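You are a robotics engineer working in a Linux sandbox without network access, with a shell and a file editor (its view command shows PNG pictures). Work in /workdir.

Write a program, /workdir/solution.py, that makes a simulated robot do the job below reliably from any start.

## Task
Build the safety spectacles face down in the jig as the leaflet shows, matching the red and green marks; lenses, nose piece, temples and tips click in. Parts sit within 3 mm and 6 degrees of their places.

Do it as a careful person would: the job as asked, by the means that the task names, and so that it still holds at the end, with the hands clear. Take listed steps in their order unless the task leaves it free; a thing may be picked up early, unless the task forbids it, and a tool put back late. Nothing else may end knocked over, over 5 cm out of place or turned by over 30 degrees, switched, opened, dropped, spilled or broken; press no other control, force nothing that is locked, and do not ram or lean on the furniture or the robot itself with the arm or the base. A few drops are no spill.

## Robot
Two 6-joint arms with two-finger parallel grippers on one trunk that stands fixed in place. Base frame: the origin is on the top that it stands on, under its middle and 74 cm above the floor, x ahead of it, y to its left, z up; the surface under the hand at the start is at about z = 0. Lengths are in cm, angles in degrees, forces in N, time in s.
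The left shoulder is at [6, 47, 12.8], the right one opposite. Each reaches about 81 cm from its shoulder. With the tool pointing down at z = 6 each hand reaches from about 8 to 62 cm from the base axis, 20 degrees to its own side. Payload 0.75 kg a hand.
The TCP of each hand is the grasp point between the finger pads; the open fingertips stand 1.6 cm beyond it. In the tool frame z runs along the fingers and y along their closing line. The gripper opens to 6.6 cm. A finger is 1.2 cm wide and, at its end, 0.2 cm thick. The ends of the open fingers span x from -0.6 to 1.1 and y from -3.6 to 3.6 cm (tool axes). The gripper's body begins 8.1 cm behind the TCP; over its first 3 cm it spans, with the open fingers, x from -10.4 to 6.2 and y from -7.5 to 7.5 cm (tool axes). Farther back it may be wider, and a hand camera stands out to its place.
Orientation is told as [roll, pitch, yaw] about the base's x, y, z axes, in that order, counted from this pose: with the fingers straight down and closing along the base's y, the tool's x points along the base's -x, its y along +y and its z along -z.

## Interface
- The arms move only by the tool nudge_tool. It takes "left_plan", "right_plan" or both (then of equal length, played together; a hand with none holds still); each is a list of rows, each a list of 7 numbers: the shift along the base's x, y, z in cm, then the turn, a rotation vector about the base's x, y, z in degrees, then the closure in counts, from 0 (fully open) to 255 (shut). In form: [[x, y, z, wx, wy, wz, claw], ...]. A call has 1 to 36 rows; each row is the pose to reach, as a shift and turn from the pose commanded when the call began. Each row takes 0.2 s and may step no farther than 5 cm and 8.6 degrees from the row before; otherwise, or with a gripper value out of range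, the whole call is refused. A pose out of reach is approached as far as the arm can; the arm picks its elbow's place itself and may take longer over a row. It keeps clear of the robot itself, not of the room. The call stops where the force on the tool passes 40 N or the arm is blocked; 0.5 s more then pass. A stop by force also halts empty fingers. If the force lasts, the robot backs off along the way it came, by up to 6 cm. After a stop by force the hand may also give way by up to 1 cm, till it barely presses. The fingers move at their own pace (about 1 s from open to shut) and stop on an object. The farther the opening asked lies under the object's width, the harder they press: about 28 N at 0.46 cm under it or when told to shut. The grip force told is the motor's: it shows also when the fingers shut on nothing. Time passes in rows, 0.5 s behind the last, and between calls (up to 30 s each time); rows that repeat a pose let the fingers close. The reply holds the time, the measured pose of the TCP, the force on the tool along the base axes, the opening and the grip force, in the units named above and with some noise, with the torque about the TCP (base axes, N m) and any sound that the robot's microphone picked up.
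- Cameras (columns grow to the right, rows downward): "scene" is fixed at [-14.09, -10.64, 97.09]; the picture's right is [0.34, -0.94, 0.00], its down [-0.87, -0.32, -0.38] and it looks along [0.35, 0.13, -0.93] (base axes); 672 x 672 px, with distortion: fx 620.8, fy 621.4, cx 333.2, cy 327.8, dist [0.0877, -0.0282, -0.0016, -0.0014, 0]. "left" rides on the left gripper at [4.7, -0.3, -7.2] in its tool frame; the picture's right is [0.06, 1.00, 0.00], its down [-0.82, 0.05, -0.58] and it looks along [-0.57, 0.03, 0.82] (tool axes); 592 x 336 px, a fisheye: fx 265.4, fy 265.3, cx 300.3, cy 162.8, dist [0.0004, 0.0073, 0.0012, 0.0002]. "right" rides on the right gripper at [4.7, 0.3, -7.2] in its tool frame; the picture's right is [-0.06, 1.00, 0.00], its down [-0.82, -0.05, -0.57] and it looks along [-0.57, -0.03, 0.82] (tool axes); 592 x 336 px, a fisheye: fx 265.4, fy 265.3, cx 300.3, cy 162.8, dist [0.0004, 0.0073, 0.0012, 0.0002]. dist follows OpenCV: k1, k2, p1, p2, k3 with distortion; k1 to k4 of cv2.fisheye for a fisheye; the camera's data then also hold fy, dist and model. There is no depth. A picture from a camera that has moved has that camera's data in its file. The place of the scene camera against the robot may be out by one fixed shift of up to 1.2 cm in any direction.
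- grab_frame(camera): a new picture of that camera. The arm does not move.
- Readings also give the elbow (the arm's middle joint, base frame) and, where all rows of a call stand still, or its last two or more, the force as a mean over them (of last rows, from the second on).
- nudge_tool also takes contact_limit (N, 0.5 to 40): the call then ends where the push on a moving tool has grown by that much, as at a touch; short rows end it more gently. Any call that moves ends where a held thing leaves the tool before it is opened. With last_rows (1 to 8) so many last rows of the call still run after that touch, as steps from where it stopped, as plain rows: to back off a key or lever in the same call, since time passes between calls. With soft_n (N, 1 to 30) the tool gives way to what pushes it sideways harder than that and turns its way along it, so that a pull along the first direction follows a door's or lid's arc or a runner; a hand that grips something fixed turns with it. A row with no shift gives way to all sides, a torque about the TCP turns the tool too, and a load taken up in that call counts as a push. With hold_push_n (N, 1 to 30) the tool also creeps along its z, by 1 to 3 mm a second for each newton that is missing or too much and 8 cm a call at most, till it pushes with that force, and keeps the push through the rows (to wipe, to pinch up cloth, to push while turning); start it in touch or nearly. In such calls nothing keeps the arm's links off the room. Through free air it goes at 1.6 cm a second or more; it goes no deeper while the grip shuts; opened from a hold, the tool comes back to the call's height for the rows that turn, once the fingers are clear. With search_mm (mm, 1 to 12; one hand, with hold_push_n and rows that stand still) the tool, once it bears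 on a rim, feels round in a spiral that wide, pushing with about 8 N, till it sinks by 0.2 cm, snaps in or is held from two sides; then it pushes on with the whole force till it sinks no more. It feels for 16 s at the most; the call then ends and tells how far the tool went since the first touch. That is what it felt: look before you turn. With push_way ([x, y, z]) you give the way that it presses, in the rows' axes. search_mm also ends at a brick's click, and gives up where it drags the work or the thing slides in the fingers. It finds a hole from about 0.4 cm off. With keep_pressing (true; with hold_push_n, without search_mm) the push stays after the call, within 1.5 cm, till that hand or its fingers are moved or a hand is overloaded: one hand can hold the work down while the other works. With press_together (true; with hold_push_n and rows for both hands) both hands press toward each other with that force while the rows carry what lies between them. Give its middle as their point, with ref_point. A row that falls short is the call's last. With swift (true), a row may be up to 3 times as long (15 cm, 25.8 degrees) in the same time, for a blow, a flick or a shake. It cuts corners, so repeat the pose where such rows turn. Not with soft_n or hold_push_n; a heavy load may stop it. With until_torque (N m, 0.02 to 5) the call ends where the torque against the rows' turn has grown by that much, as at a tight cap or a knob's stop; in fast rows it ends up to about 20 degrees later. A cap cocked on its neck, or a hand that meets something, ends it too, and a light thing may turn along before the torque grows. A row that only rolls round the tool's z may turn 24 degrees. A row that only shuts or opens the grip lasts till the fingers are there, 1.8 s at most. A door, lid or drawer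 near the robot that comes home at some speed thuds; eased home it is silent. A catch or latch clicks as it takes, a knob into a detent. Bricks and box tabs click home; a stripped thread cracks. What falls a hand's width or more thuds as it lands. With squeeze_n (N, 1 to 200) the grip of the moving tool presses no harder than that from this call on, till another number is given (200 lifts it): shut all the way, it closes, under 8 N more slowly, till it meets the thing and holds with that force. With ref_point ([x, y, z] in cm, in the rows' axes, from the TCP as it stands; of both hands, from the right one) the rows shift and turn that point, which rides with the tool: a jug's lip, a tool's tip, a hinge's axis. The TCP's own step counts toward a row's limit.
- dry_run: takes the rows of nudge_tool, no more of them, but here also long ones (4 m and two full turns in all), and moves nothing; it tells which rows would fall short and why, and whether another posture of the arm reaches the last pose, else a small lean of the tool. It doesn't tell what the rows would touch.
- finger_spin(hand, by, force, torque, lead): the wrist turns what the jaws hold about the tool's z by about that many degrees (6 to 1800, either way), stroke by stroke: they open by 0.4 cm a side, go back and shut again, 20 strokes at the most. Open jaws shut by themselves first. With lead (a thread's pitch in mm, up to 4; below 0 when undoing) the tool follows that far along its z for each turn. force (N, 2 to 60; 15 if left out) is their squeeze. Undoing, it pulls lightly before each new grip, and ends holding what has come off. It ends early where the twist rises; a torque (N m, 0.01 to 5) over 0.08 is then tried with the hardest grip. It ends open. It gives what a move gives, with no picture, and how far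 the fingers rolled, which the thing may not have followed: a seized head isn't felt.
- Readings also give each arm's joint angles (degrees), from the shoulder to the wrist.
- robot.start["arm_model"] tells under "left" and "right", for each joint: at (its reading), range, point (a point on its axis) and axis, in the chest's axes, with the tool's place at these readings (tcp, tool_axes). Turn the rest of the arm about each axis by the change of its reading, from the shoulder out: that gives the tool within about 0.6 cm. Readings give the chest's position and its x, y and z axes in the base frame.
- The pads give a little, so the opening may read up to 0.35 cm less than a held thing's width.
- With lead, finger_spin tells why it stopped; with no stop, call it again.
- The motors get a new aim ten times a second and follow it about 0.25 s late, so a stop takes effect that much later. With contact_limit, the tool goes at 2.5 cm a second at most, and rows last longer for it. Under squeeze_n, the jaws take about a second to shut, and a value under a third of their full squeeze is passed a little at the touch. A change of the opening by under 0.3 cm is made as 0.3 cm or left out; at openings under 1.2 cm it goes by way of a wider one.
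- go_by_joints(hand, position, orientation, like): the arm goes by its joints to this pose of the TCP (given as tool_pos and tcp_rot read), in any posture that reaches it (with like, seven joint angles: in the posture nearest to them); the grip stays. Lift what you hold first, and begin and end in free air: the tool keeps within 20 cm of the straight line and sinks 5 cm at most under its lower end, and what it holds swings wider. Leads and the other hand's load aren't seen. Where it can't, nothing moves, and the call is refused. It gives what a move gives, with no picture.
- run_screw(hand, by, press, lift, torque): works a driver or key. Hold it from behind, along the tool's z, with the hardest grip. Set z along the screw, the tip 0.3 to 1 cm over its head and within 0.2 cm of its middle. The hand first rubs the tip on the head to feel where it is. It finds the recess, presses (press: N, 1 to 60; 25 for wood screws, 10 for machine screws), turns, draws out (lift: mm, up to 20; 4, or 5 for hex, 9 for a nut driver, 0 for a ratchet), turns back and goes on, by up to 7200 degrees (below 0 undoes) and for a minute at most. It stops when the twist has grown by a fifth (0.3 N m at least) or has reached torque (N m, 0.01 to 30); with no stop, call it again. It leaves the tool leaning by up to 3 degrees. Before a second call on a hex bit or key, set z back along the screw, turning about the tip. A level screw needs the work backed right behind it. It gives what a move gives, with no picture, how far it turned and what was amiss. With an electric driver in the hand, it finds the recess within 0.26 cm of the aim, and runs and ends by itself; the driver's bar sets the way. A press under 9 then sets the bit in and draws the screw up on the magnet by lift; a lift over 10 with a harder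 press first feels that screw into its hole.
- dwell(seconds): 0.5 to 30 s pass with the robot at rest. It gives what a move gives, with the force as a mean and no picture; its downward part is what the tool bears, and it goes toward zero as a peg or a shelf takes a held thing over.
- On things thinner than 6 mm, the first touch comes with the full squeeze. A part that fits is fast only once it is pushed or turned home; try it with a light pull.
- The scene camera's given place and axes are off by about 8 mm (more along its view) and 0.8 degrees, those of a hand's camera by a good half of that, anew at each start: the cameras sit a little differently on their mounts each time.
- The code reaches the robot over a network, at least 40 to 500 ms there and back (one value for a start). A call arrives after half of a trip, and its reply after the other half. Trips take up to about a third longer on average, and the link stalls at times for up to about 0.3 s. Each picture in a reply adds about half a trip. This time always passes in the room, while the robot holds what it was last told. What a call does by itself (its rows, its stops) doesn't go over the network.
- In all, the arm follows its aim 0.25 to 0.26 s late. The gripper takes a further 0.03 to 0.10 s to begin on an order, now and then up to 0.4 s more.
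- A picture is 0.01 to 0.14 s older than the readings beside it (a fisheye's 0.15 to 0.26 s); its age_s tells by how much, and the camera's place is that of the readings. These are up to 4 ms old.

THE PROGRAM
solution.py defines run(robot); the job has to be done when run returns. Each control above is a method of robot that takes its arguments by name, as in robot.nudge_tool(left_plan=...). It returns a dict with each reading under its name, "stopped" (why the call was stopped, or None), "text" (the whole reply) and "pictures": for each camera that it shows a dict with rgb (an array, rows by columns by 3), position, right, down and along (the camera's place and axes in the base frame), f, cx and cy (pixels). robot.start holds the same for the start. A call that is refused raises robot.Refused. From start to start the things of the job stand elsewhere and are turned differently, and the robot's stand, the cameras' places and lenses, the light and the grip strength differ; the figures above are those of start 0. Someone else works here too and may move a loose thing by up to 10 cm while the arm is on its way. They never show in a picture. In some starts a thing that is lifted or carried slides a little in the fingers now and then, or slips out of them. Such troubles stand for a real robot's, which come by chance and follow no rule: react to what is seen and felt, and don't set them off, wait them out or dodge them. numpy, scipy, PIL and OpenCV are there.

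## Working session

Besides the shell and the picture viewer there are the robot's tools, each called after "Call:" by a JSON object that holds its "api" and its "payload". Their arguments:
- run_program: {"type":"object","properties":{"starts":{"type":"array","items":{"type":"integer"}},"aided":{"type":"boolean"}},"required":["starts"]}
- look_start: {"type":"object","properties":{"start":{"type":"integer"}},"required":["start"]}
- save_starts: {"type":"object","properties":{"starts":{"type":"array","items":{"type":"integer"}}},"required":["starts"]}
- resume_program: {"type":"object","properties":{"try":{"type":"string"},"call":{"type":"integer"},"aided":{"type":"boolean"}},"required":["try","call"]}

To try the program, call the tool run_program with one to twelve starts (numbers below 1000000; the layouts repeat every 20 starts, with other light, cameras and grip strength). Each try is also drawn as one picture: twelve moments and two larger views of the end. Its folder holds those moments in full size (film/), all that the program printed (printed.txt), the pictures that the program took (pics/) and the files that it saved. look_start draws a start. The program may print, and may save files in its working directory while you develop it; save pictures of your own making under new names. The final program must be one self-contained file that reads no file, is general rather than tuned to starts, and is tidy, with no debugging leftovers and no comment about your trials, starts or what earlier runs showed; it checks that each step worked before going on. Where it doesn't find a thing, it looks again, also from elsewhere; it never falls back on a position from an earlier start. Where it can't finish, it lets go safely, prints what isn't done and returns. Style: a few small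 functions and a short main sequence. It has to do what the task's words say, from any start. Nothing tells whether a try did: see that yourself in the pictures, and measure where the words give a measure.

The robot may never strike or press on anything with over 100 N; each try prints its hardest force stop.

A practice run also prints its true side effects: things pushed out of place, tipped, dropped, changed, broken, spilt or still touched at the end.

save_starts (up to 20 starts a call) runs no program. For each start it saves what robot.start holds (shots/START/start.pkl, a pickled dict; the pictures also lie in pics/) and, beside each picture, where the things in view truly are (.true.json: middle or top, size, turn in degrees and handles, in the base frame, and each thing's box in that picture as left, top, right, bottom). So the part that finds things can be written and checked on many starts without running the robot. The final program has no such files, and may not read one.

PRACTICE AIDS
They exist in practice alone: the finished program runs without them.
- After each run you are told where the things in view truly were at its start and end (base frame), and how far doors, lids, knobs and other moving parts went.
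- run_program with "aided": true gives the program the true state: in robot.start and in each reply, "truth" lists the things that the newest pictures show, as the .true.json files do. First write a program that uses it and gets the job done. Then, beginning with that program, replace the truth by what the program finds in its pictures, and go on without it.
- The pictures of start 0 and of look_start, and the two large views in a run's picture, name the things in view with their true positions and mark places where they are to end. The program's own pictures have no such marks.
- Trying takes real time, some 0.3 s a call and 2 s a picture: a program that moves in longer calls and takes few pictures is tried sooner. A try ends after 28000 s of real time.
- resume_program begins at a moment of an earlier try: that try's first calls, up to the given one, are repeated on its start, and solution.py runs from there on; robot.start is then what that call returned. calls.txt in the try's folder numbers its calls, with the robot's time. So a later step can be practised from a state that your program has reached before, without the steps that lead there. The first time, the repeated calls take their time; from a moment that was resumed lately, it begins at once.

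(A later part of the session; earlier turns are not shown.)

```bash
cd /workdir; ls runs | tail -8; ls runs/029_start11 | head -20; grep -v "look\|sink" runs/029_start11/log.txt | cut -c1-210 | head -150
```

```text
026_start2
027_start0
027_start2
028_start0
028_start2
029_start0
029_start11
029_start2
calls.pkl
calls.txt
film
film.png
log.txt
marks.pkl
pics
printed.txt
snaps.pkl
solution.py
trace.pkl
truth.pkl
   0     0 MARK fra0
  15    35    go True 4 [ 0.05 -0.06  0.06  0.27 -0.13  0.18] [-1. -1. -2.]
  20    40   take fra [-3.35 24.98  2.94 -0.14  0.15  0.06] (err [ 0.19 -0.02 -0.05] tilt 0 yaw -90.0 z 6.5) inhand [-0.17  0.    0.08  0.2  -0.3   0.11] grip left direct w1.26 open 2.7 [  1.   -0.    0.2   0. 
  25    65   face r True far 26 az -139 el 23
  50    89   hover fra [ 0.01  0.08  0.87 -0.8  -0.58 -0.48] (err [-0.15  0.09 -0.01] tilt 2 yaw -91.0 z 4.4)
  64   100   enter False fra [-0.01 -0.15  0.45 -2.01 -0.22 -0.19] (err [-0.18 -0.03 -0.04] tilt 2 yaw -90.0 z 4.0)
  90   127   hover fra [-0.12  0.05  0.75 -0.27 -0.15 -0.09] (err [-0.17  0.06 -0.04] tilt 1 yaw -90.0 z 4.3)
  99   134   enter False fra [ 0.17 -0.12  0.29 -2.2  -0.2  -0.29] (err [-0.2 -0.1 -0. ] tilt 3 yaw -90.0 z 3.8)
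 125   161   hover fra [-0.01  0.16  0.81 -0.34  0.14 -0.03] (err [-0.16  0.08 -0.08] tilt 1 yaw -90.0 z 4.4)
 139   172   enter False fra [ 0.01 -0.38  0.44 -1.94  0.33  0.24] (err [-0.15 -0.05 -0.06] tilt 2 yaw -90.0 z 4.0)
 159   193   hover fra [-0.12  0.1   0.87  0.5   0.06 -0.24] (err [-0.18  0.11 -0.02] tilt 1 yaw -90.0 z 4.4)
 169   201   enter True fra [ 0.14 -0.09  0.29 -1.95  0.02 -0.4 ] (err [-0.12 -0.06 -0.01] tilt 3 yaw -91.0 z 3.8)
 173   208   let_go l w2.63 fra [ 0.14 -0.09  0.29 -1.95  0.02 -0.4 ] (err [-0.02 -0.06  0.19] tilt 0 yaw -90.0 z 3.6)
 175   208 END fra True [-0.01 -0.02  0.04  0.01  1.    0.03] (err [-0.16 -0.   -0.06] tilt 0 yaw -90.0 z 3.6) frame [-0.01 -0.02  0.04  0.01  1.    0.03] (err [-0.16 -0.   -0.06] tilt 0 yaw -90.0 z 3.6)
 175   208 MARK redlen0
 182   237   face l True far 19 az 120 el 68
 185   246   face l True far 18 az 20 el 67
 186   246   recognise [32.1  31.66  2.25  7.73  5.88 -2.56] 0.95 redlen [ 6.05 26.34 -0.65 -0.03 -1.   -0.04] (err [ 0.31 -0.08  0.04] tilt 0 yaw -90.0 z 2.8)
 186   246   examine True redlen [ 5.89 26.27 -0.99  2.47 -0.42 -1.89] (err [ 0.14 -0.16 -0.29] tilt 0 yaw -90.0 z 2.8) [32.14 31.85  2.54]
 195   263    go True 3 [ 0.03 -0.03 -0.02 -0.11 -0.16 -0.03] [-0. -0. -3.]
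 200   268   take redlen [ 6.3  26.17  2.98 -0.82 -1.24 -0.98] (err [ 0.33 -0.26 -0.13] tilt 0 yaw -90.0 z 6.6) inhand [-0.02 -0.03 -0.06 -0.98  1.85  0.64] grip left direct w3.89 open 5.3 [ -0.   -0.    0.3   
 205   291   face r True far 21 az -40 el 23
 240   325   hover redlen [ 0.04  0.03  0.51 -1.57 -1.02  0.21] (err [-0.02  0.09 -0.01] tilt 2 yaw -89.0 z 4.1)
 247   330   enter False redlen [ 0.14 -0.22  0.21 -2.11 -1.39  0.26] (err [-0.03 -0.06 -0.  ] tilt 2 yaw -89.0 z 3.8)
 275   359   hover redlen [ 0.03 -0.09  0.49 -0.49  0.02 -0.14] (err [-0.03  0.07  0.08] tilt 0 yaw -90.0 z 4.0)
 281   363   enter False redlen [ 0.01 -0.22  0.31 -0.76  0.11 -0.09] (err [ 0.05 -0.06 -0.01] tilt 0 yaw -90.0 z 3.9)
 307   390   hover redlen [-0.05  0.18  0.52 -0.1  -0.18 -0.18] (err [-0.01  0.13  0.  ] tilt 1 yaw -90.0 z 4.1)
 314   394   enter False redlen [ 0.13 -0.12  0.23 -0.75 -0.13 -0.21] (err [ 0.07 -0.06  0.01] tilt 1 yaw -90.0 z 3.8)
 339   421   hover redlen [ 0.06 -0.09  0.51 -0.02 -0.05  0.11] (err [ 0.09  0.17 -0.  ] tilt 0 yaw -89.0 z 4.1)
 346   426   enter False redlen [ 0.12 -0.2   0.23 -1.46 -0.09  0.  ] (err [ 0.05 -0.04  0.01] tilt 2 yaw -90.0 z 3.8)
 379   460   hover redlen [ 0.1   0.06  0.52  0.02 -0.59  0.18] (err [-0.06  0.21  0.1 ] tilt 1 yaw -90.0 z 4.0)
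 385   464   enter False redlen [ 0.13 -0.24  0.27 -1.02 -0.8   0.07] (err [-0.03  0.01  0.05] tilt 2 yaw -90.0 z 3.8)
 407   487   hover redlen [-0.1   0.15  0.47 -0.01  0.48  0.12] (err [0.04 0.2  0.05] tilt 1 yaw -90.0 z 4.0)
 416   494   enter False redlen [ 0.13 -0.76  0.29 -1.62  0.29  0.34] (err [-0.02 -0.    0.08] tilt 3 yaw -90.0 z 3.8)
 439   518   hover redlen [-0.07  0.17  0.52 -0.48 -0.44 -0.13] (err [-0.01  0.22  0.1 ] tilt 1 yaw -90.0 z 4.0)
 447   523   enter True redlen [ 0.07 -0.04  0.21 -0.77 -0.43 -0.27] (err [ 0.13 -0.08 -0.01] tilt 1 yaw -90.0 z 3.8)
 451   530   let_go l w5.26 redlen [ 0.07 -0.04  0.21 -0.77 -0.43 -0.27] (err [0.13 0.02 0.19] tilt 0 yaw -91.0 z 3.6) fra [ 0.04 -0.04  0.05 -0.06 -0.74 -0.2 ] (err [ 0.   -0.16 -0.06] tilt 0 yaw -90.0 z 3.6)
 473   552    !! snap None
 477   556   press l w0.00 redlen [-0.01 -0.03  0.01  0.29  0.6  -0.45] (err [ 0.05 -0.08  0.1 ] tilt 0 yaw -90.0 z 3.5)
 478   556 END redlen True [-0.01 -0.   -0.    0.01  0.01 -0.03] (err [ 0.05 -0.05  0.09] tilt 0 yaw -90.0 z 3.5) frame [-0.06 -0.    0.05  0.05 -0.94 -0.14] (err [-0.2  -0.03 -0.06] tilt 0 yaw -90.0 z 3.6)
 478   556 MARK grelen0
 483   578   face l True far 19 az 102 el 70
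 486   587   face l True far 19 az 5 el 68
 487   587   recognise [ 32.13  23.5    2.26 -26.93  -3.12   6.41] 0.96 grelen [ 6.   23.74 -0.87 -0.07  0.93  0.15] (err [ 0.33 -2.01  0.24] tilt 25 yaw -86.0 z 2.6)
 487   587   examine True grelen [  5.89  25.5   -1.34 -25.88  -1.28   6.29] (err [ 0.24 -0.13 -0.23] tilt 25 yaw -86.0 z 2.6) [32.12 21.81  2.54]
 507   616    go True 12 [ 0.    0.07  0.02 -0.08 -0.3  -0.05] [-0. -1. -2.]
 512   621   take grelen [  6.25  25.5    2.41 -26.17  -1.55   4.82] (err [ 0.34 -0.24 -0.07] tilt 25 yaw -86.0 z 6.2) inhand [-0.16 -0.03  0.01 -1.13 -0.34 -1.2 ] grip left direct w3.89 open 5.3 [ -0.   -0.   
 519   653   face r True far 26 az -140 el 23
 556   688   hover grelen [ 0.02  0.04  0.38 -0.62 -0.58  0.15] (err [-0.04 -0.01 -0.04] tilt 2 yaw -90.0 z 4.0)
 561   691   enter False grelen [ 0.01 -0.12  0.37 -1.05 -0.96  0.04] (err [-0.05 -0.07  0.06] tilt 2 yaw -90.0 z 3.9)
 582   713   hover grelen [-0.05  0.11  0.53  0.08  0.14 -0.1 ] (err [-0.01  0.16  0.01] tilt 1 yaw -90.0 z 4.1)
 590   719   enter False grelen [-0.02 -0.07  0.36  0.03 -0.06 -0.25] (err [-0.07 -0.02  0.04] tilt 1 yaw -90.0 z 3.9)
 616   746   hover grelen [ 0.03  0.08  0.42  0.32  0.27 -0.22] (err [-0.12  0.13  0.  ] tilt 1 yaw -90.0 z 4.0)
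 622   750   enter False grelen [ 0.16 -0.36  0.33 -0.25 -0.07 -0.24] (err [-0.    0.09  0.02] tilt 0 yaw -90.0 z 3.9)
 654   783   hover grelen [ 0.11 -0.1   0.51  0.41 -0.03 -0.03] (err [-0.14  0.14 -0.  ] tilt 1 yaw -90.0 z 4.1)
 659   786   enter False grelen [ 0.11 -0.23  0.32 -0.13 -0.23 -0.2 ] (err [-0.14 -0.09  0.01] tilt 1 yaw -90.0 z 3.9)
 687   814   hover grelen [ 0.06  0.11  0.52 -1.58 -0.63 -0.1 ] (err [-0.09  0.16  0.01] tilt 2 yaw -90.0 z 4.1)
 695   820   enter False grelen [ 0.17 -0.33  0.32 -1.99 -0.96  0.07] (err [ 0.02 -0.07  0.01] tilt 2 yaw -90.0 z 3.9)
 723   849   hover grelen [ 0.01 -0.01  0.49  0.73  0.3  -0.26] (err [-0.03  0.14  0.08] tilt 1 yaw -90.0 z 4.0)
 730   854   enter False grelen [ 0.05 -0.24  0.34  0.22  0.1  -0.42] (err [-0.11  0.01  0.03] tilt 1 yaw -90.0 z 3.9)
 753   877   hover grelen [-0.04  0.25  0.4   0.11 -0.49 -0.25] (err [-0.09  0.19  0.09] tilt 1 yaw -90.0 z 3.9)
 762   884   enter False grelen [ 0.13 -0.42  0.34 -0.09 -0.6  -0.55] (err [-0.12 -0.07  0.03] tilt 1 yaw -90.0 z 3.9)
 784   907   hover grelen [-0.06 -0.    0.5  -0.01 -0.5  -0.3 ] (err [-0.1   0.05  0.09] tilt 1 yaw -90.0 z 4.0)
 791   912   enter False grelen [ 0.11 -0.42  0.33 -0.23 -0.8  -0.57] (err [-0.04 -0.07  0.02] tilt 0 yaw -90.0 z 3.9)
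 793   916 TROUBLE green lens it does not go in
 793   916 END grelen False [ 0.03 -0.51  2.62  0.03 -0.53 -0.17] (err [-0.07  0.04  0.01] tilt 0 yaw -90.0 z 6.2) frame [ 0.   -0.    0.03 -0.04  0.92  0.04] (err [-0.06 -0.01 -0.07] tilt 0 yaw -89.0 z 3.6)
 793   916 MARK grelen1
 801   952   face r True far 25 az -139 el 24
 833   982   hover grelen [ 0.02  0.05  0.45 -0.9  -0.89 -0.45] (err [-0.    0.1   0.05] tilt 1 yaw -90.0 z 4.0)
 840   987   enter False grelen [ 0.09 -0.24  0.33 -1.66 -1.17 -0.75] (err [-0.03 -0.08  0.02] tilt 1 yaw -90.0 z 3.9)
 866  1014   hover grelen [ 0.1  -0.12  0.48 -0.16 -0.26  0.52] (err [-0.02  0.13  0.07] tilt 0 yaw -89.0 z 4.0)
 871  1017   enter False grelen [ 0.08 -0.17  0.32 -0.68 -0.54  0.69] (err [ 0.04 -0.02  0.01] tilt 0 yaw -89.0 z 3.9)
 909  1055   hover grelen [-0.04  0.03  0.42 -2.02 -0.95 -0.  ] (err [-0.09  0.18  0.01] tilt 2 yaw -90.0 z 4.0)
 914  1058   enter False grelen [-0.02 -0.14  0.36 -2.67 -1.25  0.07] (err [-0.07  0.02  0.06] tilt 2 yaw -90.0 z 3.9)
 935  1081   hover grelen [0.02 0.02 0.43 1.11 0.33 0.01] (err [-0.02  0.16  0.02] tilt 2 yaw -90.0 z 4.0)
 942  1086   enter False grelen [ 0.11 -0.44  0.33  0.02 -0.17 -0.97] (err [-0.14 -0.09  0.02] tilt 2 yaw -90.0 z 3.9)
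 970  1115   hover grelen [-0.02  0.06  0.51  0.17  0.12  0.15] (err [-0.05  0.01  0.01] tilt 2 yaw -89.0 z 4.1)
 977  1120   enter True grelen [ 0.03 -0.04  0.1  -2.44  0.88 -0.62] (err [-0.08  0.02 -0.  ] tilt 2 yaw -89.0 z 3.7)
 981  1127   let_go l w5.26 grelen [ 0.03 -0.04  0.1  -2.44  0.88 -0.62] (err [0.02 0.02 0.1 ] tilt 0 yaw -90.0 z 3.6) fra [ 0.02 -0.01  0.03 -0.05  1.33  0.43] (err [-0.13 -0.11 -0.08] tilt 0 yaw -90.0 z 3.6)
 999  1146    !! snap None
1003  1150   press l w0.00 grelen [-0.02  0.    0.01  0.15 -0.57  0.1 ] (err [-0.05 -0.05  0.09] tilt 0 yaw -90.0 z 3.5)
1004  1150 END grelen True [-0.02  0.01 -0.01 -0.01 -0.01  0.02] (err [-0.05 -0.04  0.08] tilt 0 yaw -90.0 z 3.5) frame [ 0.06 -0.    0.04  0.06  1.38  0.16] (err [ 0.   -0.01 -0.07] tilt 0 yaw -90.0 z 3.6)
1004  1150 MARK nospie0
1014  1192   face r True far 16 az -140 el 68
1017  1202   face r True far 15 az -41 el 69
1018  1202   recognise [ 31.06 -36.43   0.91   1.95 -15.7   57.94] 0.84 nospie [ -4.05 -30.01  -2.26  -0.05  -1.37  -0.15] (err [-9.61  8.94  1.04] tilt 14 yaw -32.0 z 0.8)
1018  1202   examine True nospie [  4.74 -38.24  -2.61  -0.62 -14.78  58.14] (err [-0.53 -0.24  0.25] tilt 14 yaw -32.0 z 0.8) [ 30.84 -37.1    0.56]
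1031  1224    go True 7 [ 0.04  0.06  0.03 -0.2   0.06  0.17] [ 0.  1. -4.]
1036  1229   take nospie [  4.45 -38.26   0.69  -0.91 -13.85  58.01] (err [-0.77 -0.25  0.07] tilt 13 yaw -31.0 z 4.3) inhand [-0.05 -0.01 -0.06 -0.13 -0.25 -0.15] grip right direct w1.52 open 2.9 [  0.2   0.  
1043  1265   face l True far 21 az 79 el 23
1069  1291   hover nospie [-0.04 -0.12  0.77  1.4  -0.56 -0.49] (err [-0.1  -0.02  0.1 ] tilt 1 yaw -90.0 z 4.7)
1076  1298   enter False nospie [ 0.04  0.05  0.87  1.78 -0.76 -0.7 ] (err [-0.12 -0.05  0.1 ] tilt 2 yaw -90.0 z 4.8)
1096  1318   hover nospie [ 0.03 -0.07  0.77 -0.24  1.43  0.12] (err [-0.02 -0.07  0.13] tilt 1 yaw -90.0 z 4.7)
1106  1328    !! snap None
1107  1329   enter True nospie [ 0.03  0.1   0.06 -0.16  1.21 -0.11] (err [0.07 0.1  0.13] tilt 0 yaw -90.0 z 4.0)
1111  1334   let_go r w2.88 nospie [ 0.03  0.1   0.06 -0.16  1.21 -0.11] (err [0.07 0.1  0.13] tilt 0 yaw -90.0 z 4.0) fra [ 0.05 -0.06  0.03  0.08  0.79  0.08] (err [-0.22 -0.18 -0.08] tilt 0 yaw -90.0 z 3.6)
1113  1334 END nospie True [ 0.01 -0.    0.01 -0.01  0.03 -0.04] (err [ 0.04 -0.    0.06] tilt 0 yaw -90.0 z 4.0) frame [0.06 0.04 0.03 0.11 0.57 0.23] (err [-0.21 -0.09 -0.07] tilt 0 yaw -90.0 z 3.6)
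1113  1334 MARK redtem0
1127  1372    go True 3 [ 0.03 -0.    0.03  0.11  0.1  -0.26] [-3.  6. -1.]
1132  1377   take redtem [  3.98 -25.19   1.2   -0.94   0.12   0.5 ] (err [-0.25 -0.25 -0.03] tilt 0 yaw -89.0 z 10.1) inhand [-0.05 -0.01  0.01  0.01  1.09 -0.09] grip left direct w0.88 open 2.3 [ -0.   -0.2  
1140  1406   face r True far 25 az -139 el 37
1159  1425   hover redtem [-0.06 -0.02  1.06  0.61  0.53  0.11] (err [ 0.15  0.11 -0.02] tilt 1 yaw -90.0 z 10.0)
1165  1431   enter False redtem [ 0.15 -0.11  0.8   0.44  0.44  0.15] (err [0.05 0.14 0.02] tilt 1 yaw -90.0 z 9.7)
1190  1455   hover redtem [-0.02 -0.01  1.08 -1.2  -0.83 -0.08] (err [ 0.11  0.1  -0.  ] tilt 1 yaw -91.0 z 10.0)
1198  1463   enter False redtem [ 0.09  0.06  0.7  -1.08 -0.97  0.03] (err [0.1  0.06 0.02] tilt 1 yaw -91.0 z 9.6)
1223  1487   hover redtem [ 0.05  0.06  1.02 -0.12  0.35 -0.17] (err [0.19 0.15 0.04] tilt 1 yaw -92.0 z 9.9)
1229  1493   enter False redtem [ 0.03 -0.11  0.82 -0.61  0.4   0.03] (err [0.17 0.13 0.03] tilt 1 yaw -92.0 z 9.7)
1249  1512   hover redtem [-0.04  0.04  1.03  0.62  0.11 -0.35] (err [0.19 0.26 0.04] tilt 1 yaw -92.0 z 9.9)
1256  1519   enter False redtem [ 0.24 -0.25  0.84  0.43 -0.22 -0.11] (err [0.23 0.18 0.05] tilt 1 yaw -92.0 z 9.7)
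1280  1542   hover redtem [-0.01 -0.01  1.05 -0.08  0.21 -0.09] (err [ 0.14  0.18 -0.04] tilt 1 yaw -92.0 z 10.0)
1286  1548   enter False redtem [ 0.11 -0.11  0.83 -0.4   0.5   0.43] (err [0.18 0.21 0.03] tilt 1 yaw -91.0 z 9.7)
1308  1570   hover redtem [-0.09 -0.01  1.03 -0.42 -0.09 -0.55] (err [0.24 0.22 0.04] tilt 0 yaw -92.0 z 9.9)
1315  1576   enter False redtem [ 0.06 -0.05  0.82 -0.61 -0.17 -0.3 ] (err [0.18 0.19 0.02] tilt 0 yaw -92.0 z 9.7)
1345  1606   hover redtem [ 0.    0.04  1.08 -1.27 -1.5  -0.26] (err [0.2  0.16 0.08] tilt 1 yaw -92.0 z 9.9)
1353  1613    !! snap None
1354  1614   enter True redtem [ 0.06 -0.    0.04 -2.   -1.36  0.15] (err [0.25 0.08 0.04] tilt 1 yaw -91.0 z 8.9)
1358  1619   let_go l w2.28 redtem [ 0.06 -0.    0.04 -2.   -1.36  0.15] (err [0.15 0.18 0.04] tilt 0 yaw -91.0 z 8.9) fra [ 0.02  0.04  0.03 -0.05  1.48 -0.7 ] (err [-0.16 -0.09 -0.08] tilt 0 yaw -90.0 z 3.6)
1360  1619 END redtem True [-0.01  0.01 -0.   -0.22 -0.13  0.04] (err [0.14 0.02 0.  ] tilt 0 yaw -91.0 z 8.9) frame [ 0.04 -0.04  0.03 -0.02  1.46 -0.34] (err [-0.13 -0.16 -0.07] tilt 0 yaw -90.0 z 3.6)
1360  1619 MARK gretem0
1372  1651    go True 1 [ 0.02  0.04  0.05 -0.53 -0.41  0.1 ] [0. 0. 0.]
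1377  1656   take gretem [  4.17 -15.34   0.9    0.73  -1.74  -2.78] (err [-0.42 -0.11  0.04] tilt 1 yaw -92.0 z 9.7) inhand [ 0.1   0.02  0.11  0.33  1.21 -0.52] grip right direct w0.39 open 1.8 [  0.3   0.   
1383  1676   face l True far 25 az 61 el 22
1415  1708   hover gretem [-0.07 -0.02  1.05  0.95  0.82 -0.91] (err [0.06 0.16 0.19] tilt 2 yaw -88.0 z 9.8)
1419  1712   enter False gretem [ 0.08  0.07  0.96  1.13  0.6  -0.61] (err [0.08 0.23 0.2 ] tilt 2 yaw -88.0 z 9.7)
1439  1731   hover gretem [-0.02 -0.08  1.09  0.92 -0.55 -0.03] (err [-0.17 -0.07  0.05] tilt 1 yaw -86.0 z 10.0)
1450  1742    !! snap None
1451  1743   enter True gretem [ 0.11  0.08 -0.    0.98 -1.4   0.35] (err [-0.13 -0.03  0.05] tilt 0 yaw -87.0 z 8.9)
1455  1748   let_go r w1.78 gretem [ 0.11  0.08 -0.    0.98 -1.4   0.35] (err [-0.13 -0.03  0.05] tilt 0 yaw -87.0 z 8.9) fra [-0.02 -0.06  0.07 -0.08  0.08  0.15] (err [-0.22 -0.2  -0.03] tilt 0 yaw -90.0 z 3.
1457  1748 END gretem True [ 0.   -0.01 -0.    0.02  0.05  0.02] (err [-0.09 -0.02  0.06] tilt 0 yaw -87.0 z 8.9) frame [-0.05 -0.01  0.08 -0.12  0.08  0.16] (err [-0.26 -0.14 -0.02] tilt 0 yaw -90.0 z 3.6)
1457  1748 MARK greshi0
1471  1796    go True 2 [ 0.02 -0.01  0.09 -0.06  0.25 -0.4 ] [ 4.  1. -2.]
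1476  1801   take greshi [ -3.59 -15.15   0.99  -0.92  -1.21   0.61] (err [-0.29  0.02 -0.07] tilt 0 yaw -89.0 z 7.0) inhand [-0.03 -0.01  0.14  0.11 -0.18  0.14] grip right direct w4.02 open 5.4 [ -1.4   0.2  
1481  1825   face l True far 22 az 140 el 21
1500  1843   hover greshi [ 0.1  -0.04 10.62  0.11  0.27 -0.11] (err [ 0.1  -0.01  0.04] tilt 1 yaw -90.0 z 16.5)
1523  1863   enter True greshi [-0.05 -0.02  2.23  0.78  0.23  0.46] (err [-0.03 -0.02  0.04] tilt 2 yaw -90.0 z 8.1)
1527  1870   let_go r w5.46 greshi [-0.05 -0.02  2.23  0.78  0.23  0.46] (err [-0.03 -0.02  2.24] tilt 2 yaw -90.0 z 5.9) gretem [-0.01 -0.01 -0.02  0.01  0.26 -0.05] (err [-0.05  0.07  0.03] tilt 0 yaw -88.0 z
1529  1870 END greshi True [ 0.02 -0.02  0.02  0.5  -2.07  1.1 ] (err [-0.04 -0.02 -0.02] tilt 2 yaw -90.0 z 5.9) frame [-0.   -0.06  0.07 -0.09  0.29 -0.87] (err [-0.19 -0.2  -0.02] tilt 0 yaw -91.0 z 3.6)
1529  1870 MARK redshi0
1543  1904    go True 4 [-0.08  0.04  0.04  0.2  -0.42 -0.03] [-1.  0.  1.]
1548  1909   take redshi [ -3.38 -24.82   0.84   0.48  -1.3    1.94] (err [-0.37 -0.06  0.03] tilt 0 yaw -90.0 z 6.8) inhand [0.1  0.01 0.02 0.74 0.16 1.65] grip right direct w4.02 open 5.4 [ -1.4   0.2   0.6  
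1554  1939   face l True far 22 az 141 el 24
1584  1968   hover redshi [-0.11 -0.01 10.59  0.49  0.24 -0.04] (err [0.09 0.05 0.01] tilt 1 yaw -92.0 z 16.5)
1609  1990   enter True redshi [-0.08 -0.09  2.43  1.85 -0.02 -1.48] (err [-0.07 -0.1   0.04] tilt 2 yaw -93.0 z 8.4)
1613  1996   let_go r w5.46 redshi [-0.08 -0.09  2.43  1.85 -0.02 -1.48] (err [-0.07 -0.2   2.44] tilt 2 yaw -93.0 z 5.9) redtem [-0.02  0.    0.01 -0.1   0.12  0.14] (err [0.24 0.01 0.03] tilt 0 yaw -90.0 z 8.
1615  1996 END redshi True [ 0.01  0.01  0.04  0.84 -0.67 -1.19] (err [-0.02 -0.09  0.04] tilt 2 yaw -93.0 z 5.9) frame [-0.07 -0.08  0.06 -0.02  0.53  0.34] (err [-0.26 -0.12 -0.03] tilt 0 yaw -90.0 z 3.6)
1615  1996 MARK redtip0
1631  2042    go True 5 [ 0.05  0.07 -0.01 -0.07  0.1   0.02] [-4.  1.  1.]
1636  2047   take redtip [  3.81 -39.8   -7.95   0.35  -6.38  -0.47] (err [-0.64 -0.13  0.03] tilt 4 yaw -90.0 z 7.5) inhand [ 0.08 -0.03 -0.06 -0.34 -0.33  0.76] grip right direct w1.01 open 2.4 [  0.    0.3  
1641  2074   face l True far 25 az 160 el 38
1665  2098   hover redtip [ 0.   -0.04  1.75  1.89  2.47 -0.06] (err [0.01 0.09 0.  ] tilt 6 yaw -86.0 z 17.3)
```

```bash
cd /workdir; grep -h "search" runs/0[12]*/log.txt | cut -c1-260 | sed 's/^ *[0-9]* *[0-9]* *//' | head -60; grep -n "search" -B12 -A14 dev/src_v1/*.py | grep -v "4_world" | cut -d: -f2- | cut -c1-200 | head -120
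```

```text
search ['the right tool went since the first touch: [0.05, -0.18, -0.56]', 'heard: snap', 'stopped in row 5 (right hand): it sank and bears again, or is held from two sides; the commanded pose is now the measured one']
search ['the right tool went since the first touch: [0.46, 0.01, -0.82]', 'heard: snap', 'stopped in row 5 (right hand): it sank and bears again, or is held from two sides; the commanded pose is now the measured one']
search ['the right tool went since the first touch: [0.03, 0.0, -0.12]', 'heard: snap', 'stopped in row 5 (right hand): it sank and bears again, or is held from two sides; the commanded pose is now the measured one']
search ['the right tool went since the first touch: [-0.02, -0.27, -0.54]', 'heard: snap', 'stopped in row 5 (right hand): it sank and bears again, or is held from two sides; the commanded pose is now the measured one']
search ['the right tool went since the first touch: [-0.15, -0.18, -0.81]', 'heard: snap', 'stopped in row 5 (right hand): it sank and bears again, or is held from two sides; the commanded pose is now the measured one']
search ['the right tool went since the first touch: [0.03, 0.11, -0.11]', 'heard: snap', 'stopped in row 5 (right hand): it sank and bears again, or is held from two sides; the commanded pose is now the measured one']
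--
--
dev/src_v1/8_skills.py-120-    check_load(hand, part)
dev/src_v1/8_skills.py-121-    hand.sink(carried(hand, part, (*aside, mouth + .35)), .15, 1.2)
dev/src_v1/8_skills.py-122-    hand.lead = hand.jacobian() @ hand.lag
dev/src_v1/8_skills.py-123-
dev/src_v1/8_skills.py-124-

dev/src_v1/8_skills.py-126-    hand.sink(carried(hand, part, (*aside, -.4)), .2, .55)
dev/src_v1/8_skills.py-127-    return True
dev/src_v1/8_skills.py-128-
dev/src_v1/8_skills.py-129-

dev/src_v1/8_skills.py-131-    clicks = hand.clicks
132:    hand.play([np.zeros(6)] * 5, hold_push_n=15, push_way=[0, 0, -1], search_mm=3)

dev/src_v1/8_skills.py-134-        hand.sink(raised(hand.T, -1.2), .3, 2.5)
dev/src_v1/8_skills.py-135-    return hand.clicks > clicks
dev/src_v1/8_skills.py-136-
dev/src_v1/8_skills.py-137-

dev/src_v1/8_skills.py-139-    clicks = hand.clicks

dev/src_v1/8_skills.py-141-        return False

dev/src_v1/8_skills.py-143-        hand.sink(carried(hand, part, (0, 0, SLIDE)), .5, .8)
dev/src_v1/8_skills.py-144-        return part.height() < part.kind.mouth - 1.5
dev/src_v1/8_skills.py-145-    hand.sink(carried(hand, part, (0, 0, -.6)), .3, 2.5)
dev/src_v1/8_skills.py-146-    return hand.clicks > clicks
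```

```bash
cd /workdir; for f in $(grep -l "search" runs/0[12]*/log.txt); do echo == $f; grep -v "look\|sink" $f | grep -B2 -A4 "search" | cut -c1-200; done | head -70; sed -n 100,175p dev/src_v1/8_skills.py
```

```text
== runs/023_start0/log.txt
 181   256   take nospie [   3.11  -40.65    0.46    1.47  -13.94 -175.76] inhand [ 0.05 -0.05  0.14  0.2   0.95  0.72] grip right direct w1.52 open 2.9 [  0.1   0.    0.3   0.  -10.  180. ]
 212   313    !! snap stopped in row 5 (right hand): it sank and bears again, or is held from two sides; the commanded pose is now the measured one
 212   313    search ['the right tool went since the first touch: [0.05, -0.18, -0.56]', 'heard: snap', 'stopped in row 5 (right hand): it sank and bears again, or is held from two sides; the commande
 212   313   plug True r w1.51 F [-0.  0.  2.] lead [0. 0. 0.] nospie [ 0.1  -0.08  0.05  1.44 -0.56  0.34]
 217   318   let_go r w2.91 F [ 1. -0. -4.] lead [-0.02  0.03  0.69] nospie [ 0.09 -0.08  0.06  1.44 -0.56  0.34] fra [-0.04 -0.01  0.03  0.16 -0.12 -0.24]
 218   318 END nospie True [ 0.06  0.01  0.13  0.8  -0.54 -0.91] frame [-0.03 -0.06  0.02  0.11 -0.21  0.34]
 218   318 MARK gretem0
--
 234   352   take gretem [  3.85 -15.48   0.41   0.14   0.9   -2.53] inhand [ 0.28  0.03  0.15 -0.27 -0.13 -1.3 ] grip right direct w0.39 open 1.8 [  0.3   0.    3.1   0.  -35.    0. ]
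 244   374    !! snap stopped in row 5 (right hand): it sank and bears again, or is held from two sides; the commanded pose is now the measured one
 244   374    search ['the right tool went since the first touch: [0.46, 0.01, -0.82]', 'heard: snap', 'stopped in row 5 (right hand): it sank and bears again, or is held from two sides; the commanded
 244   374   plug True r w0.28 F [-1. -0.  4.] lead [0. 0. 0.] gretem [ 0.47  0.16  0.23  1.58 -1.26  0.69]
 249   379   let_go r w1.79 F [ 0.  0. -4.] lead [ 0.03 -0.    0.67] gretem [ 0.38  0.16  0.18  1.48 -0.95  0.73] fra [-0.01 -0.06  0.04  0.03  0.34  0.37]
 250   379 END gretem True [ 0.38 -0.03 -0.03 -0.09 -2.23 -0.18] frame [-0.22 -0.03  0.43  0.97  6.85  2.41]
 250   379 MARK fra1
--
 315   474   take redtem [  4.21 -24.66   0.45  -0.09   1.01  -2.03] inhand [-0.19  0.03  0.03  0.53  0.3  -0.48] grip right direct w0.88 open 2.3 [  0.    0.2   3.1   0.  -30.   90. ]
 330   502    !! snap stopped in row 5 (right hand): it sank and bears again, or is held from two sides; the commanded pose is now the measured one
 330   502    search ['the right tool went since the first touch: [0.03, 0.0, -0.12]', 'heard: snap', 'stopped in row 5 (right hand): it sank and bears again, or is held from two sides; the commanded 
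 330   502   plug True r w0.78 F [-2. -3.  0.] lead [0. 0. 0.] redtem [-0.01  0.17 -0.01  1.83  0.08  0.26]
 335   507   let_go r w2.30 F [ 1.  3. -2.] lead [-0.07 -0.07  0.73] redtem [-0.02  0.1  -0.01  1.62  0.15  0.4 ] fra [-0.05  0.03  0.03  0.14  0.33  0.03]
 336   507 END redtem True [-0.05  0.03 -0.03 -0.5   0.38  0.86] frame [ 0.   -0.02  0.03  0.08  0.32 -0.09]
 336   507 MARK greshi0
== runs/023_start11/log.txt
 260   414   take nospie [  4.62 -38.22   0.64  -0.27 -12.99  59.04] inhand [ 0.05 -0.01  0.01  0.16  0.25 -0.26] grip right direct w1.52 open 2.9 [  0.2   0.    0.3   0.  -10.    0. ]
 282   460    !! snap stopped in row 5 (right hand): it sank and bears again, or is held from two sides; the commanded pose is now the measured one
 282   460    search ['the right tool went since the first touch: [-0.02, -0.27, -0.54]', 'heard: snap', 'stopped in row 5 (right hand): it sank and bears again, or is held from two sides; the command
 282   460   plug True r w1.48 F [-0.  3.  1.] lead [0. 0. 0.] nospie [-0.01 -0.13  0.13  1.1  -0.81  0.01]
 287   465   let_go r w2.88 F [-0. -0. -3.] lead [ 0.02 -0.04  0.75] nospie [ 0.   -0.14  0.14  1.1  -0.81  0.  ] fra [-0.06  0.06  0.01  0.02  0.21 -0.2 ]
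 288   465 END nospie True [-0.02 -0.02  0.13  0.47 -0.62 -0.3 ] frame [-0.05 -0.03  0.01 -0.02  0.24  0.14]
 288   465 MARK gretem0
--
 307   496   take gretem [  3.83 -15.3    0.43   0.43  -1.4   -4.99] inhand [-0.04  0.03 -0.02 -1.6   2.32 -3.47] grip right direct w0.39 open 1.8 [  0.3   0.    3.1   0.  -35.    0. ]
 318   520    !! snap stopped in row 5 (right hand): it sank and bears again, or is held from two sides; the commanded pose is now the measured one
 318   520    search ['the right tool went since the first touch: [-0.15, -0.18, -0.81]', 'heard: snap', 'stopped in row 5 (right hand): it sank and bears again, or is held from two sides; the command
 318   520   plug True r w0.28 F [-0. -2. -0.] lead [0. 0. 0.] gretem [ 0.2   0.03 -0.03  1.14 -1.68  0.58]
 323   525   let_go r w1.78 F [ 0. -0. -4.] lead [-0.05 -0.05  0.68] gretem [ 0.19  0.03 -0.03  1.22 -1.67  0.54] fra [-0.05 -0.04  0.02  0.01  0.43  0.12]
 324   525 END gretem True [ 0.21 -0.05  0.01 -0.14 -2.31 -0.26] frame [-0.03 -0.02  0.02 -0.02  0.44  0.12]
 324   525 MARK redtem0
--
 343   562   take redtem [  3.91 -24.71   0.64  -1.16   0.12  -3.34] inhand [ 0.13  0.01 -0.19 -1.03 -1.21 -2.21] grip right direct w0.88 open 2.3 [  0.    0.2   3.1   0.  -30.   90. ]
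 363   598    !! snap stopped in row 5 (right hand): it sank and bears again, or is held from two sides; the commanded pose is now the measured one
 363   598    search ['the right tool went since the first touch: [0.03, 0.11, -0.11]', 'heard: snap', 'stopped in row 5 (right hand): it sank and bears again, or is held from two sides; the commanded
 363   598   plug True r w0.78 F [-2. -3.  0.] lead [0. 0. 0.] redtem [ 0.14  0.4  -0.01  1.48 -0.12 -0.41]
 368   604   let_go r w2.28 F [ 1.  1. -4.] lead [ 0.   -0.04  0.77] redtem [ 0.08  0.44  0.02  1.59 -0.02 -0.35] fra [-0.04 -0.02  0.03 -0.03  0.36  0.16]
 369   604 END redtem True [-0.02  0.33 -0.07  2.06  0.34 -2.38] frame [-0.03  0.02  0.03  0.    0.33 -0.01]
 369   604 MARK greshi0


def check_load(hand, part):
    expect(holds(hand, part), 'it slipped out of the fingers')
    hand.world.loosen(part, (.02, .005, .02), (.2, .7, .2), hand.T @ pose(PAD))
    hand.look(part.home)


def carried(hand, part, offset=(0, 0, 0)):
    """The tool's pose that brings the part that far from its seat."""
    return part.seat(offset) @ inv(part.T) @ hand.T


def hover(hand, part, aside):
    """Brings the part just over the mouth of its seat, from above, so that the joints' slack is taken up."""
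    mouth = part.kind.mouth
    hand.go(carried(hand, part, (*aside, mouth + 1.9)), .3)
    check_load(hand, part)
    hand.step(gap(carried(hand, part, (*aside, mouth + 1.3)), hand.T))
    hand.sink(carried(hand, part, (*aside, mouth + .8)), .2, 1.5)
    check_load(hand, part)
    hand.sink(carried(hand, part, (*aside, mouth + .35)), .15, 1.2)
    hand.lead = hand.jacobian() @ hand.lag


def lay(hand, part, aside):
    hand.sink(carried(hand, part, (*aside, -.4)), .2, .55)
    return True


def plug(hand, part, aside):
    clicks = hand.clicks
    hand.play([np.zeros(6)] * 5, hold_push_n=15, push_way=[0, 0, -1], search_mm=3)
    if hand.clicks == clicks and part.height() < part.kind.mouth - .2:
        hand.sink(raised(hand.T, -1.2), .3, 2.5)
    return hand.clicks > clicks


def thread(hand, part, aside):
    clicks = hand.clicks
    if not hand.sink(carried(hand, part, (*aside, part.kind.mouth - .45)), .2, .55):
        return False
    if part.kind is SHIELD:
        hand.sink(carried(hand, part, (0, 0, SLIDE)), .5, .8)
        return part.height() < part.kind.mouth - 1.5
    hand.sink(carried(hand, part, (0, 0, -.6)), .3, 2.5)
    return hand.clicks > clicks


def insert(cell, hand, part):
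    """Tries the part in its seat, each time a little farther from where the seat is seen to be."""
    way_in = {FRAME.mouth: lay, LENS.mouth: lay, NOSE.mouth: plug, TEMPLE.mouth: plug}.get(part.kind.mouth, thread)
    hand.travel(carried(hand, part, (0, 0, part.kind.mouth + 2.5)))
    for aside in ((0, 0), (0, 0), (0, .07), (0, -.07), (.07, 0), (-.07, 0), (0, .14), (0, -.14)):
        hover(hand, part, aside)
        inside = way_in(hand, part, aside)
        hand.relax()
        cell.world.loosen(cell.frame, (.06, .06, .01), (.1, .2, .4))
        if inside:
            return
        hand.step(np.r_[0, 0, part.kind.mouth + 1.9 - part.height(), 0, 0, 0])
        cell.world.loosen(part, (.05, .01, .05), (.5, 2, .5), hand.T @ pose(PAD))
    raise Trouble('it does not go in')


def let_go(hand, part, base):
    hand.grip(part.grip.opening)
    part.base = base
    hand.withdraw()


def press(hand, lens):
    """Pushes a lens home with the shut fingertips."""
    touch = lens.seat((0, 0, .44)) @ hold((0, 0, 0), (0, 0, np.degrees(np.arctan2(*-hand.T[1::-1, 0]))))
    hand.grip(0)
    hand.go(raised(touch, 1.5), .2)
```

```bash
cd /workdir; cat dev/ov.py dev/off.py dev/emb.py dev/tr.py dev/g0.py; sed -n 1,60p runs/029_start11/calls.txt | head -5; cat runs/029_start11/printed.txt
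```

```text
exec(open('/workdir/dev/off.py').read())
def load_cell(run):
    start,S=snaps(run); c=Cell(Fake(start)); return c,S
if __name__=='__main__':
    run=sys.argv[1]; cols=int(sys.argv[2]); s=float(sys.argv[3]); crop=[int(x*s) for x in eval(sys.argv[4])] if sys.argv[4]!='-' else None
    c,S=load_cell(run); ims=[]
    for a in sys.argv[5:]:
        k=int(a.strip('br')); pic,cam,names,before,after=S[k]; D=restore(c.world,before if 'b' in a else after); v=View(pic)
        im=overlay(c.world,v,D[cam],s,[c.overhead] if 'r' in a else None)
        if crop: im=im[crop[1]:crop[3],crop[0]:crop[2]]
        if v.fisheye: im=im[::-1,::-1].copy()
        cv2.putText(im,a+' '+cam[0],(4,16),0,.55,(0,255,255),2); ims.append(im)
    sheet(ims,'/tmp/a.png',cols,1.,rot=False)
import glob,sys,pickle,os
sys.path.insert(0,'/workdir/dev')
for f in sorted(glob.glob('/workdir/src/*.py')): exec(compile(open(f).read(),f,'exec'))
exec(open('/workdir/dev/dbg.py').read())
from sheet import sheet
class Fake:
    def __init__(s,start): s.start=start
def overlay(w,view,camera,s=2,bodies=None):
    im=cv2.resize(np.ascontiguousarray(np.asarray(view.pic['rgb'])[...,::-1]),None,fx=s,fy=s,interpolation=cv2.INTER_CUBIC)
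    for b in bodies or w.bodies:
        g=b.solids() and w.sight(view,camera,b)
        if not g: continue
        miss,clear=view.locate(g[1],g[2],g[3],2)
        for p,m,c in zip(g[1],miss,clear): cv2.circle(im,tuple(np.round(((p+.5)*s-.5)*16).astype(int).tolist()),13,(255,0,255) if c>0 and abs(m)<1 else (0,255,255),-1,cv2.LINE_AA,4)
    return im
def snaps(run):
    start,S=pickle.load(open(f'/workdir/runs/{run}/snaps.pkl','rb'))
    for s in S: s[0]['rgb']=cv2.imdecode(s[0]['rgb'],1)
    return start,S
def shot(k): return pickle.load(open(f'/workdir/shots/{k}/start.pkl','rb'))
def truth(k):
    import json; D={}
    for f in glob.glob(f'/workdir/shots/{k}/pics/*.true.json'):
        for t in json.load(open(f))['things']: D.setdefault(t['name'],t)
    return D
import sys,pickle,zlib,base64,numpy as np
run,name=sys.argv[1:3]
start=pickle.load(open(f'/workdir/runs/{run}/snaps.pkl','rb'))[0]; m=pickle.load(open(f'/workdir/runs/{run}/marks.pkl','rb'))[name]
for p in start['pictures'].values(): p['rgb']=np.zeros((8,8,3),np.uint8)
open('/workdir/dev/state.py','w').write('STATE = %r\n'%base64.b64encode(zlib.compress(pickle.dumps((start,m)))))
print('resume',run,'call',m[0])
exec(open('/workdir/dev/off.py').read())
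run=sys.argv[1]; a,b=int(sys.argv[2]),int(sys.argv[3])
C={c[0]:c for c in pickle.load(open(f'/workdir/runs/{run}/calls.pkl','rb'))}; TRC=pickle.load(open(f'/workdir/runs/{run}/trace.pkl','rb'))
for n0,n1,goal,T,args,k in TRC:
    if not a<=n0<=b or n0==n1: continue
    side=[x for x in C[n1][2] if x.endswith('plan')][0][:-5]
    told=lambda n: pose(C[n][3][side+'_tool_pos'],C[n][3][side+'_tcp_rot'])
    print('sink',n0,args,k)
    for n in range(n0+1,n1+1):
        B=told(n)@inv(told(n1))@T; w=-gap(goal,B)
        print('  ',n,'cmd',np.array(C[n][2][side+'_plan'][-1][:3]),'off',w[:3],w[3:].round(1),'F',np.array(C[n][3][side+'_contact_force']).round(0),'q',np.array(C[n][3][side+'_joint angles'])[JOINTS])
exec(open('/workdir/dev/off.py').read())
import time
for k in map(int,sys.argv[1:]):
    c=Cell(Fake(shot(k))); c.settle(); TR=truth(k); print('%2d'%k,c.bench.T[:2,3].round(),end=' ')
    while p:=next_part(c):
        if p.kind is LENS: p.shape=p.model
        if p.kind is NOSE:
            t=TR.get('nose piece')
            if t: p.T=pose((*t['centre'][:2],0),(0,0,t['yaw']+90))@pose((.9,0,.66),(0,-12.8,0)); p.shape=p.model
        if p.shape:
            try:
                g=choose_grip(c,p); r=rel(np.eye(4),g.T@pose(PAD)@DOWN); print(short(p.name)[::3]+short(p.name)[-1],g.hand.side[0]+('' if g.direct else 'STAGE')+str(p.kind.pinches.index(g.pinch))+('t' if g.opening-g.pinch.width<1 else ''),'%d/%d'%(round(r[4]),round(r[5])),end=' | ')
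            except Trouble as e: print(short(p.name),'NONE',end=' | ')
        p.shape=p.model; c.world.move(p,p.seat()@inv(p.T)); p.base=p.home; p.clicked=True
    print()
1 7.3 s nudge_tool
2 10.1 s nudge_tool
3 12.1 s nudge_tool
4 17.8 s nudge_tool
5 23.3 s nudge_tool
green lens: it does not go in
The spectacles are built.
```

```bash
cd /workdir; for d in runs/02[0-8]_*; do echo "$d: $(grep -h '^ *[0-9]* *[0-9]* END' $d/log.txt 2>/dev/null | awk '{printf "%s%s@%s ", $4, ($5=="True"?"+":"-"), $2}')"; done; grep -h "len" runs/02[3-6]_*/log.txt | grep "lay \|let_go\|press" | cut -c1-170 | head -50
```

```text
runs/020_start0: 
runs/021_start1: 
runs/021_start12: 
runs/021_start13: 
runs/021_start15: 
runs/021_start2: 
runs/021_start3: 
runs/021_start5: 
runs/021_start6: 
runs/021_start7: 
runs/022_start0: fra+@0 redlen-@233 redlen-@360 redlen-@480 redlen-@601 redlen-@726 redlen-@0 
runs/022_start2: fra+@0 redlen-@0 redlen+@0 fra+@0 grelen-@578 grelen-@578 grelen-@578 grelen-@578 grelen-@578 grelen-@578 
runs/022_start5: fra+@0 redlen-@0 fra+@0 redlen-@233 redlen-@247 redlen-@263 redlen+@0 grelen-@0 grelen-@391 grelen-@0 grelen-@479 grelen-@495 grelen-@508 
runs/023_start0: fra+@65 redlen+@141 grelen+@211 nospie+@318 gretem+@379 fra+@442 redtem+@507 greshi+@592 fra+@655 redshi-@907 redshi+@1034 redtip-@1250 redtip-@1412 redtip-@1625 
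runs/023_start11: fra+@84 redlen+@180 grelen-@248 grelen-@275 grelen+@357 nospie+@465 gretem+@525 redtem+@604 greshi+@718 redshi-@832 redshi-@858 redshi-@940 
runs/023_start2: fra-@79 fra+@147 redlen-@224 redlen-@266 redlen-@286 
runs/023_start5: fra+@61 redlen+@144 grelen-@171 grelen-@202 grelen-@202 
runs/024_start0: 
runs/024_start5: 
runs/025_start0: 
runs/026_start0: 
runs/026_start2: 
runs/027_start0: 
runs/027_start2: 
runs/028_start0: 
runs/028_start2: 
  89   128   let_go l w5.26 F [ 0.  0. -4.] lead [-0.06 -0.03  0.73] redlen [-0.14 -0.26  0.45 -0.61 -0.09  0.09] fra [-0.05  0.05  0.05  0.3   0.43 -0.04]
 103   141   press l w0.00 F [-1.  0. -3.] lead [0.02 0.03 0.58] redlen [-0.01 -0.03  0.07 -0.26 -0.05  0.38]
 144   198   let_go l w5.26 F [-1.  1. -3.] lead [0.03 0.03 0.81] grelen [ 0.08 -0.32  0.38 -0.57 -0.15 -0.36] fra [0.05 0.02 0.05 0.29 0.3  0.05]
 159   211   press l w0.00 F [-1.  0. -3.] lead [-0.05 -0.04  0.67] grelen [-0.01 -0.04  0.04 -0.49 -0.24 -0.14]
 108   164   let_go l w5.26 F [ 0.  0. -4.] lead [ 0.07 -0.01  0.65] redlen [ 0.18 -0.13  0.22 -0.82 -0.14  0.15] fra [ 0.04 -0.03 -0.01  0.5  -0.01  0.17]
 123   180   press l w0.00 F [-1.  1. -3.] lead [0.1  0.06 0.58] redlen [ 0.   -0.04  0.04 -0.2   0.05  0.52]
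 163   248   let_go l w5.31 F [ 0.  0. -2.] lead [ 0.1  -0.01  0.91] grelen [ 0.34  0.03  0.53 -0.38 -0.53 -0.06] fra [-0.06 -0.02 -0.01  0.52 -0.14  0.01]
 218   338   let_go r w5.26 F [-0.  0. -4.] lead [-0.05  0.06  0.78] grelen [ 0.17  0.08  0.36  0.45 -0.37 -0.24] fra [-0.05  0.07  0.01  0.11  0.19 -0.17]
 235   357   press r w0.00 F [-0.  0. -2.] lead [-0.17  0.08  0.64] grelen [-0.02 -0.01  0.1  -0.14  0.04 -0.04]
 144   224   let_go l w5.34 F [-0. -0. -2.] lead [ 0.11 -0.06  0.83] redlen [-0.85 -0.69  0.41 -1.06  0.58 -0.4 ] fra [-0.03 -0.04  0.01 -0.09  0.35  0.56]
  87   131   let_go l w5.27 F [-0. -0. -3.] lead [ 0.03 -0.03  0.66] redlen [-0.3  -0.07  0.11 -0.49  0.07 -0.57] fra [ 0.06 -0.05  0.04  0.25  0.31 -0.16]
 102   144   press l w0.00 F [-0. -1. -3.] lead [-0.05  0.08  0.49] redlen [-0.01 -0.03  0.05 -0.3   0.1  -0.51]
```

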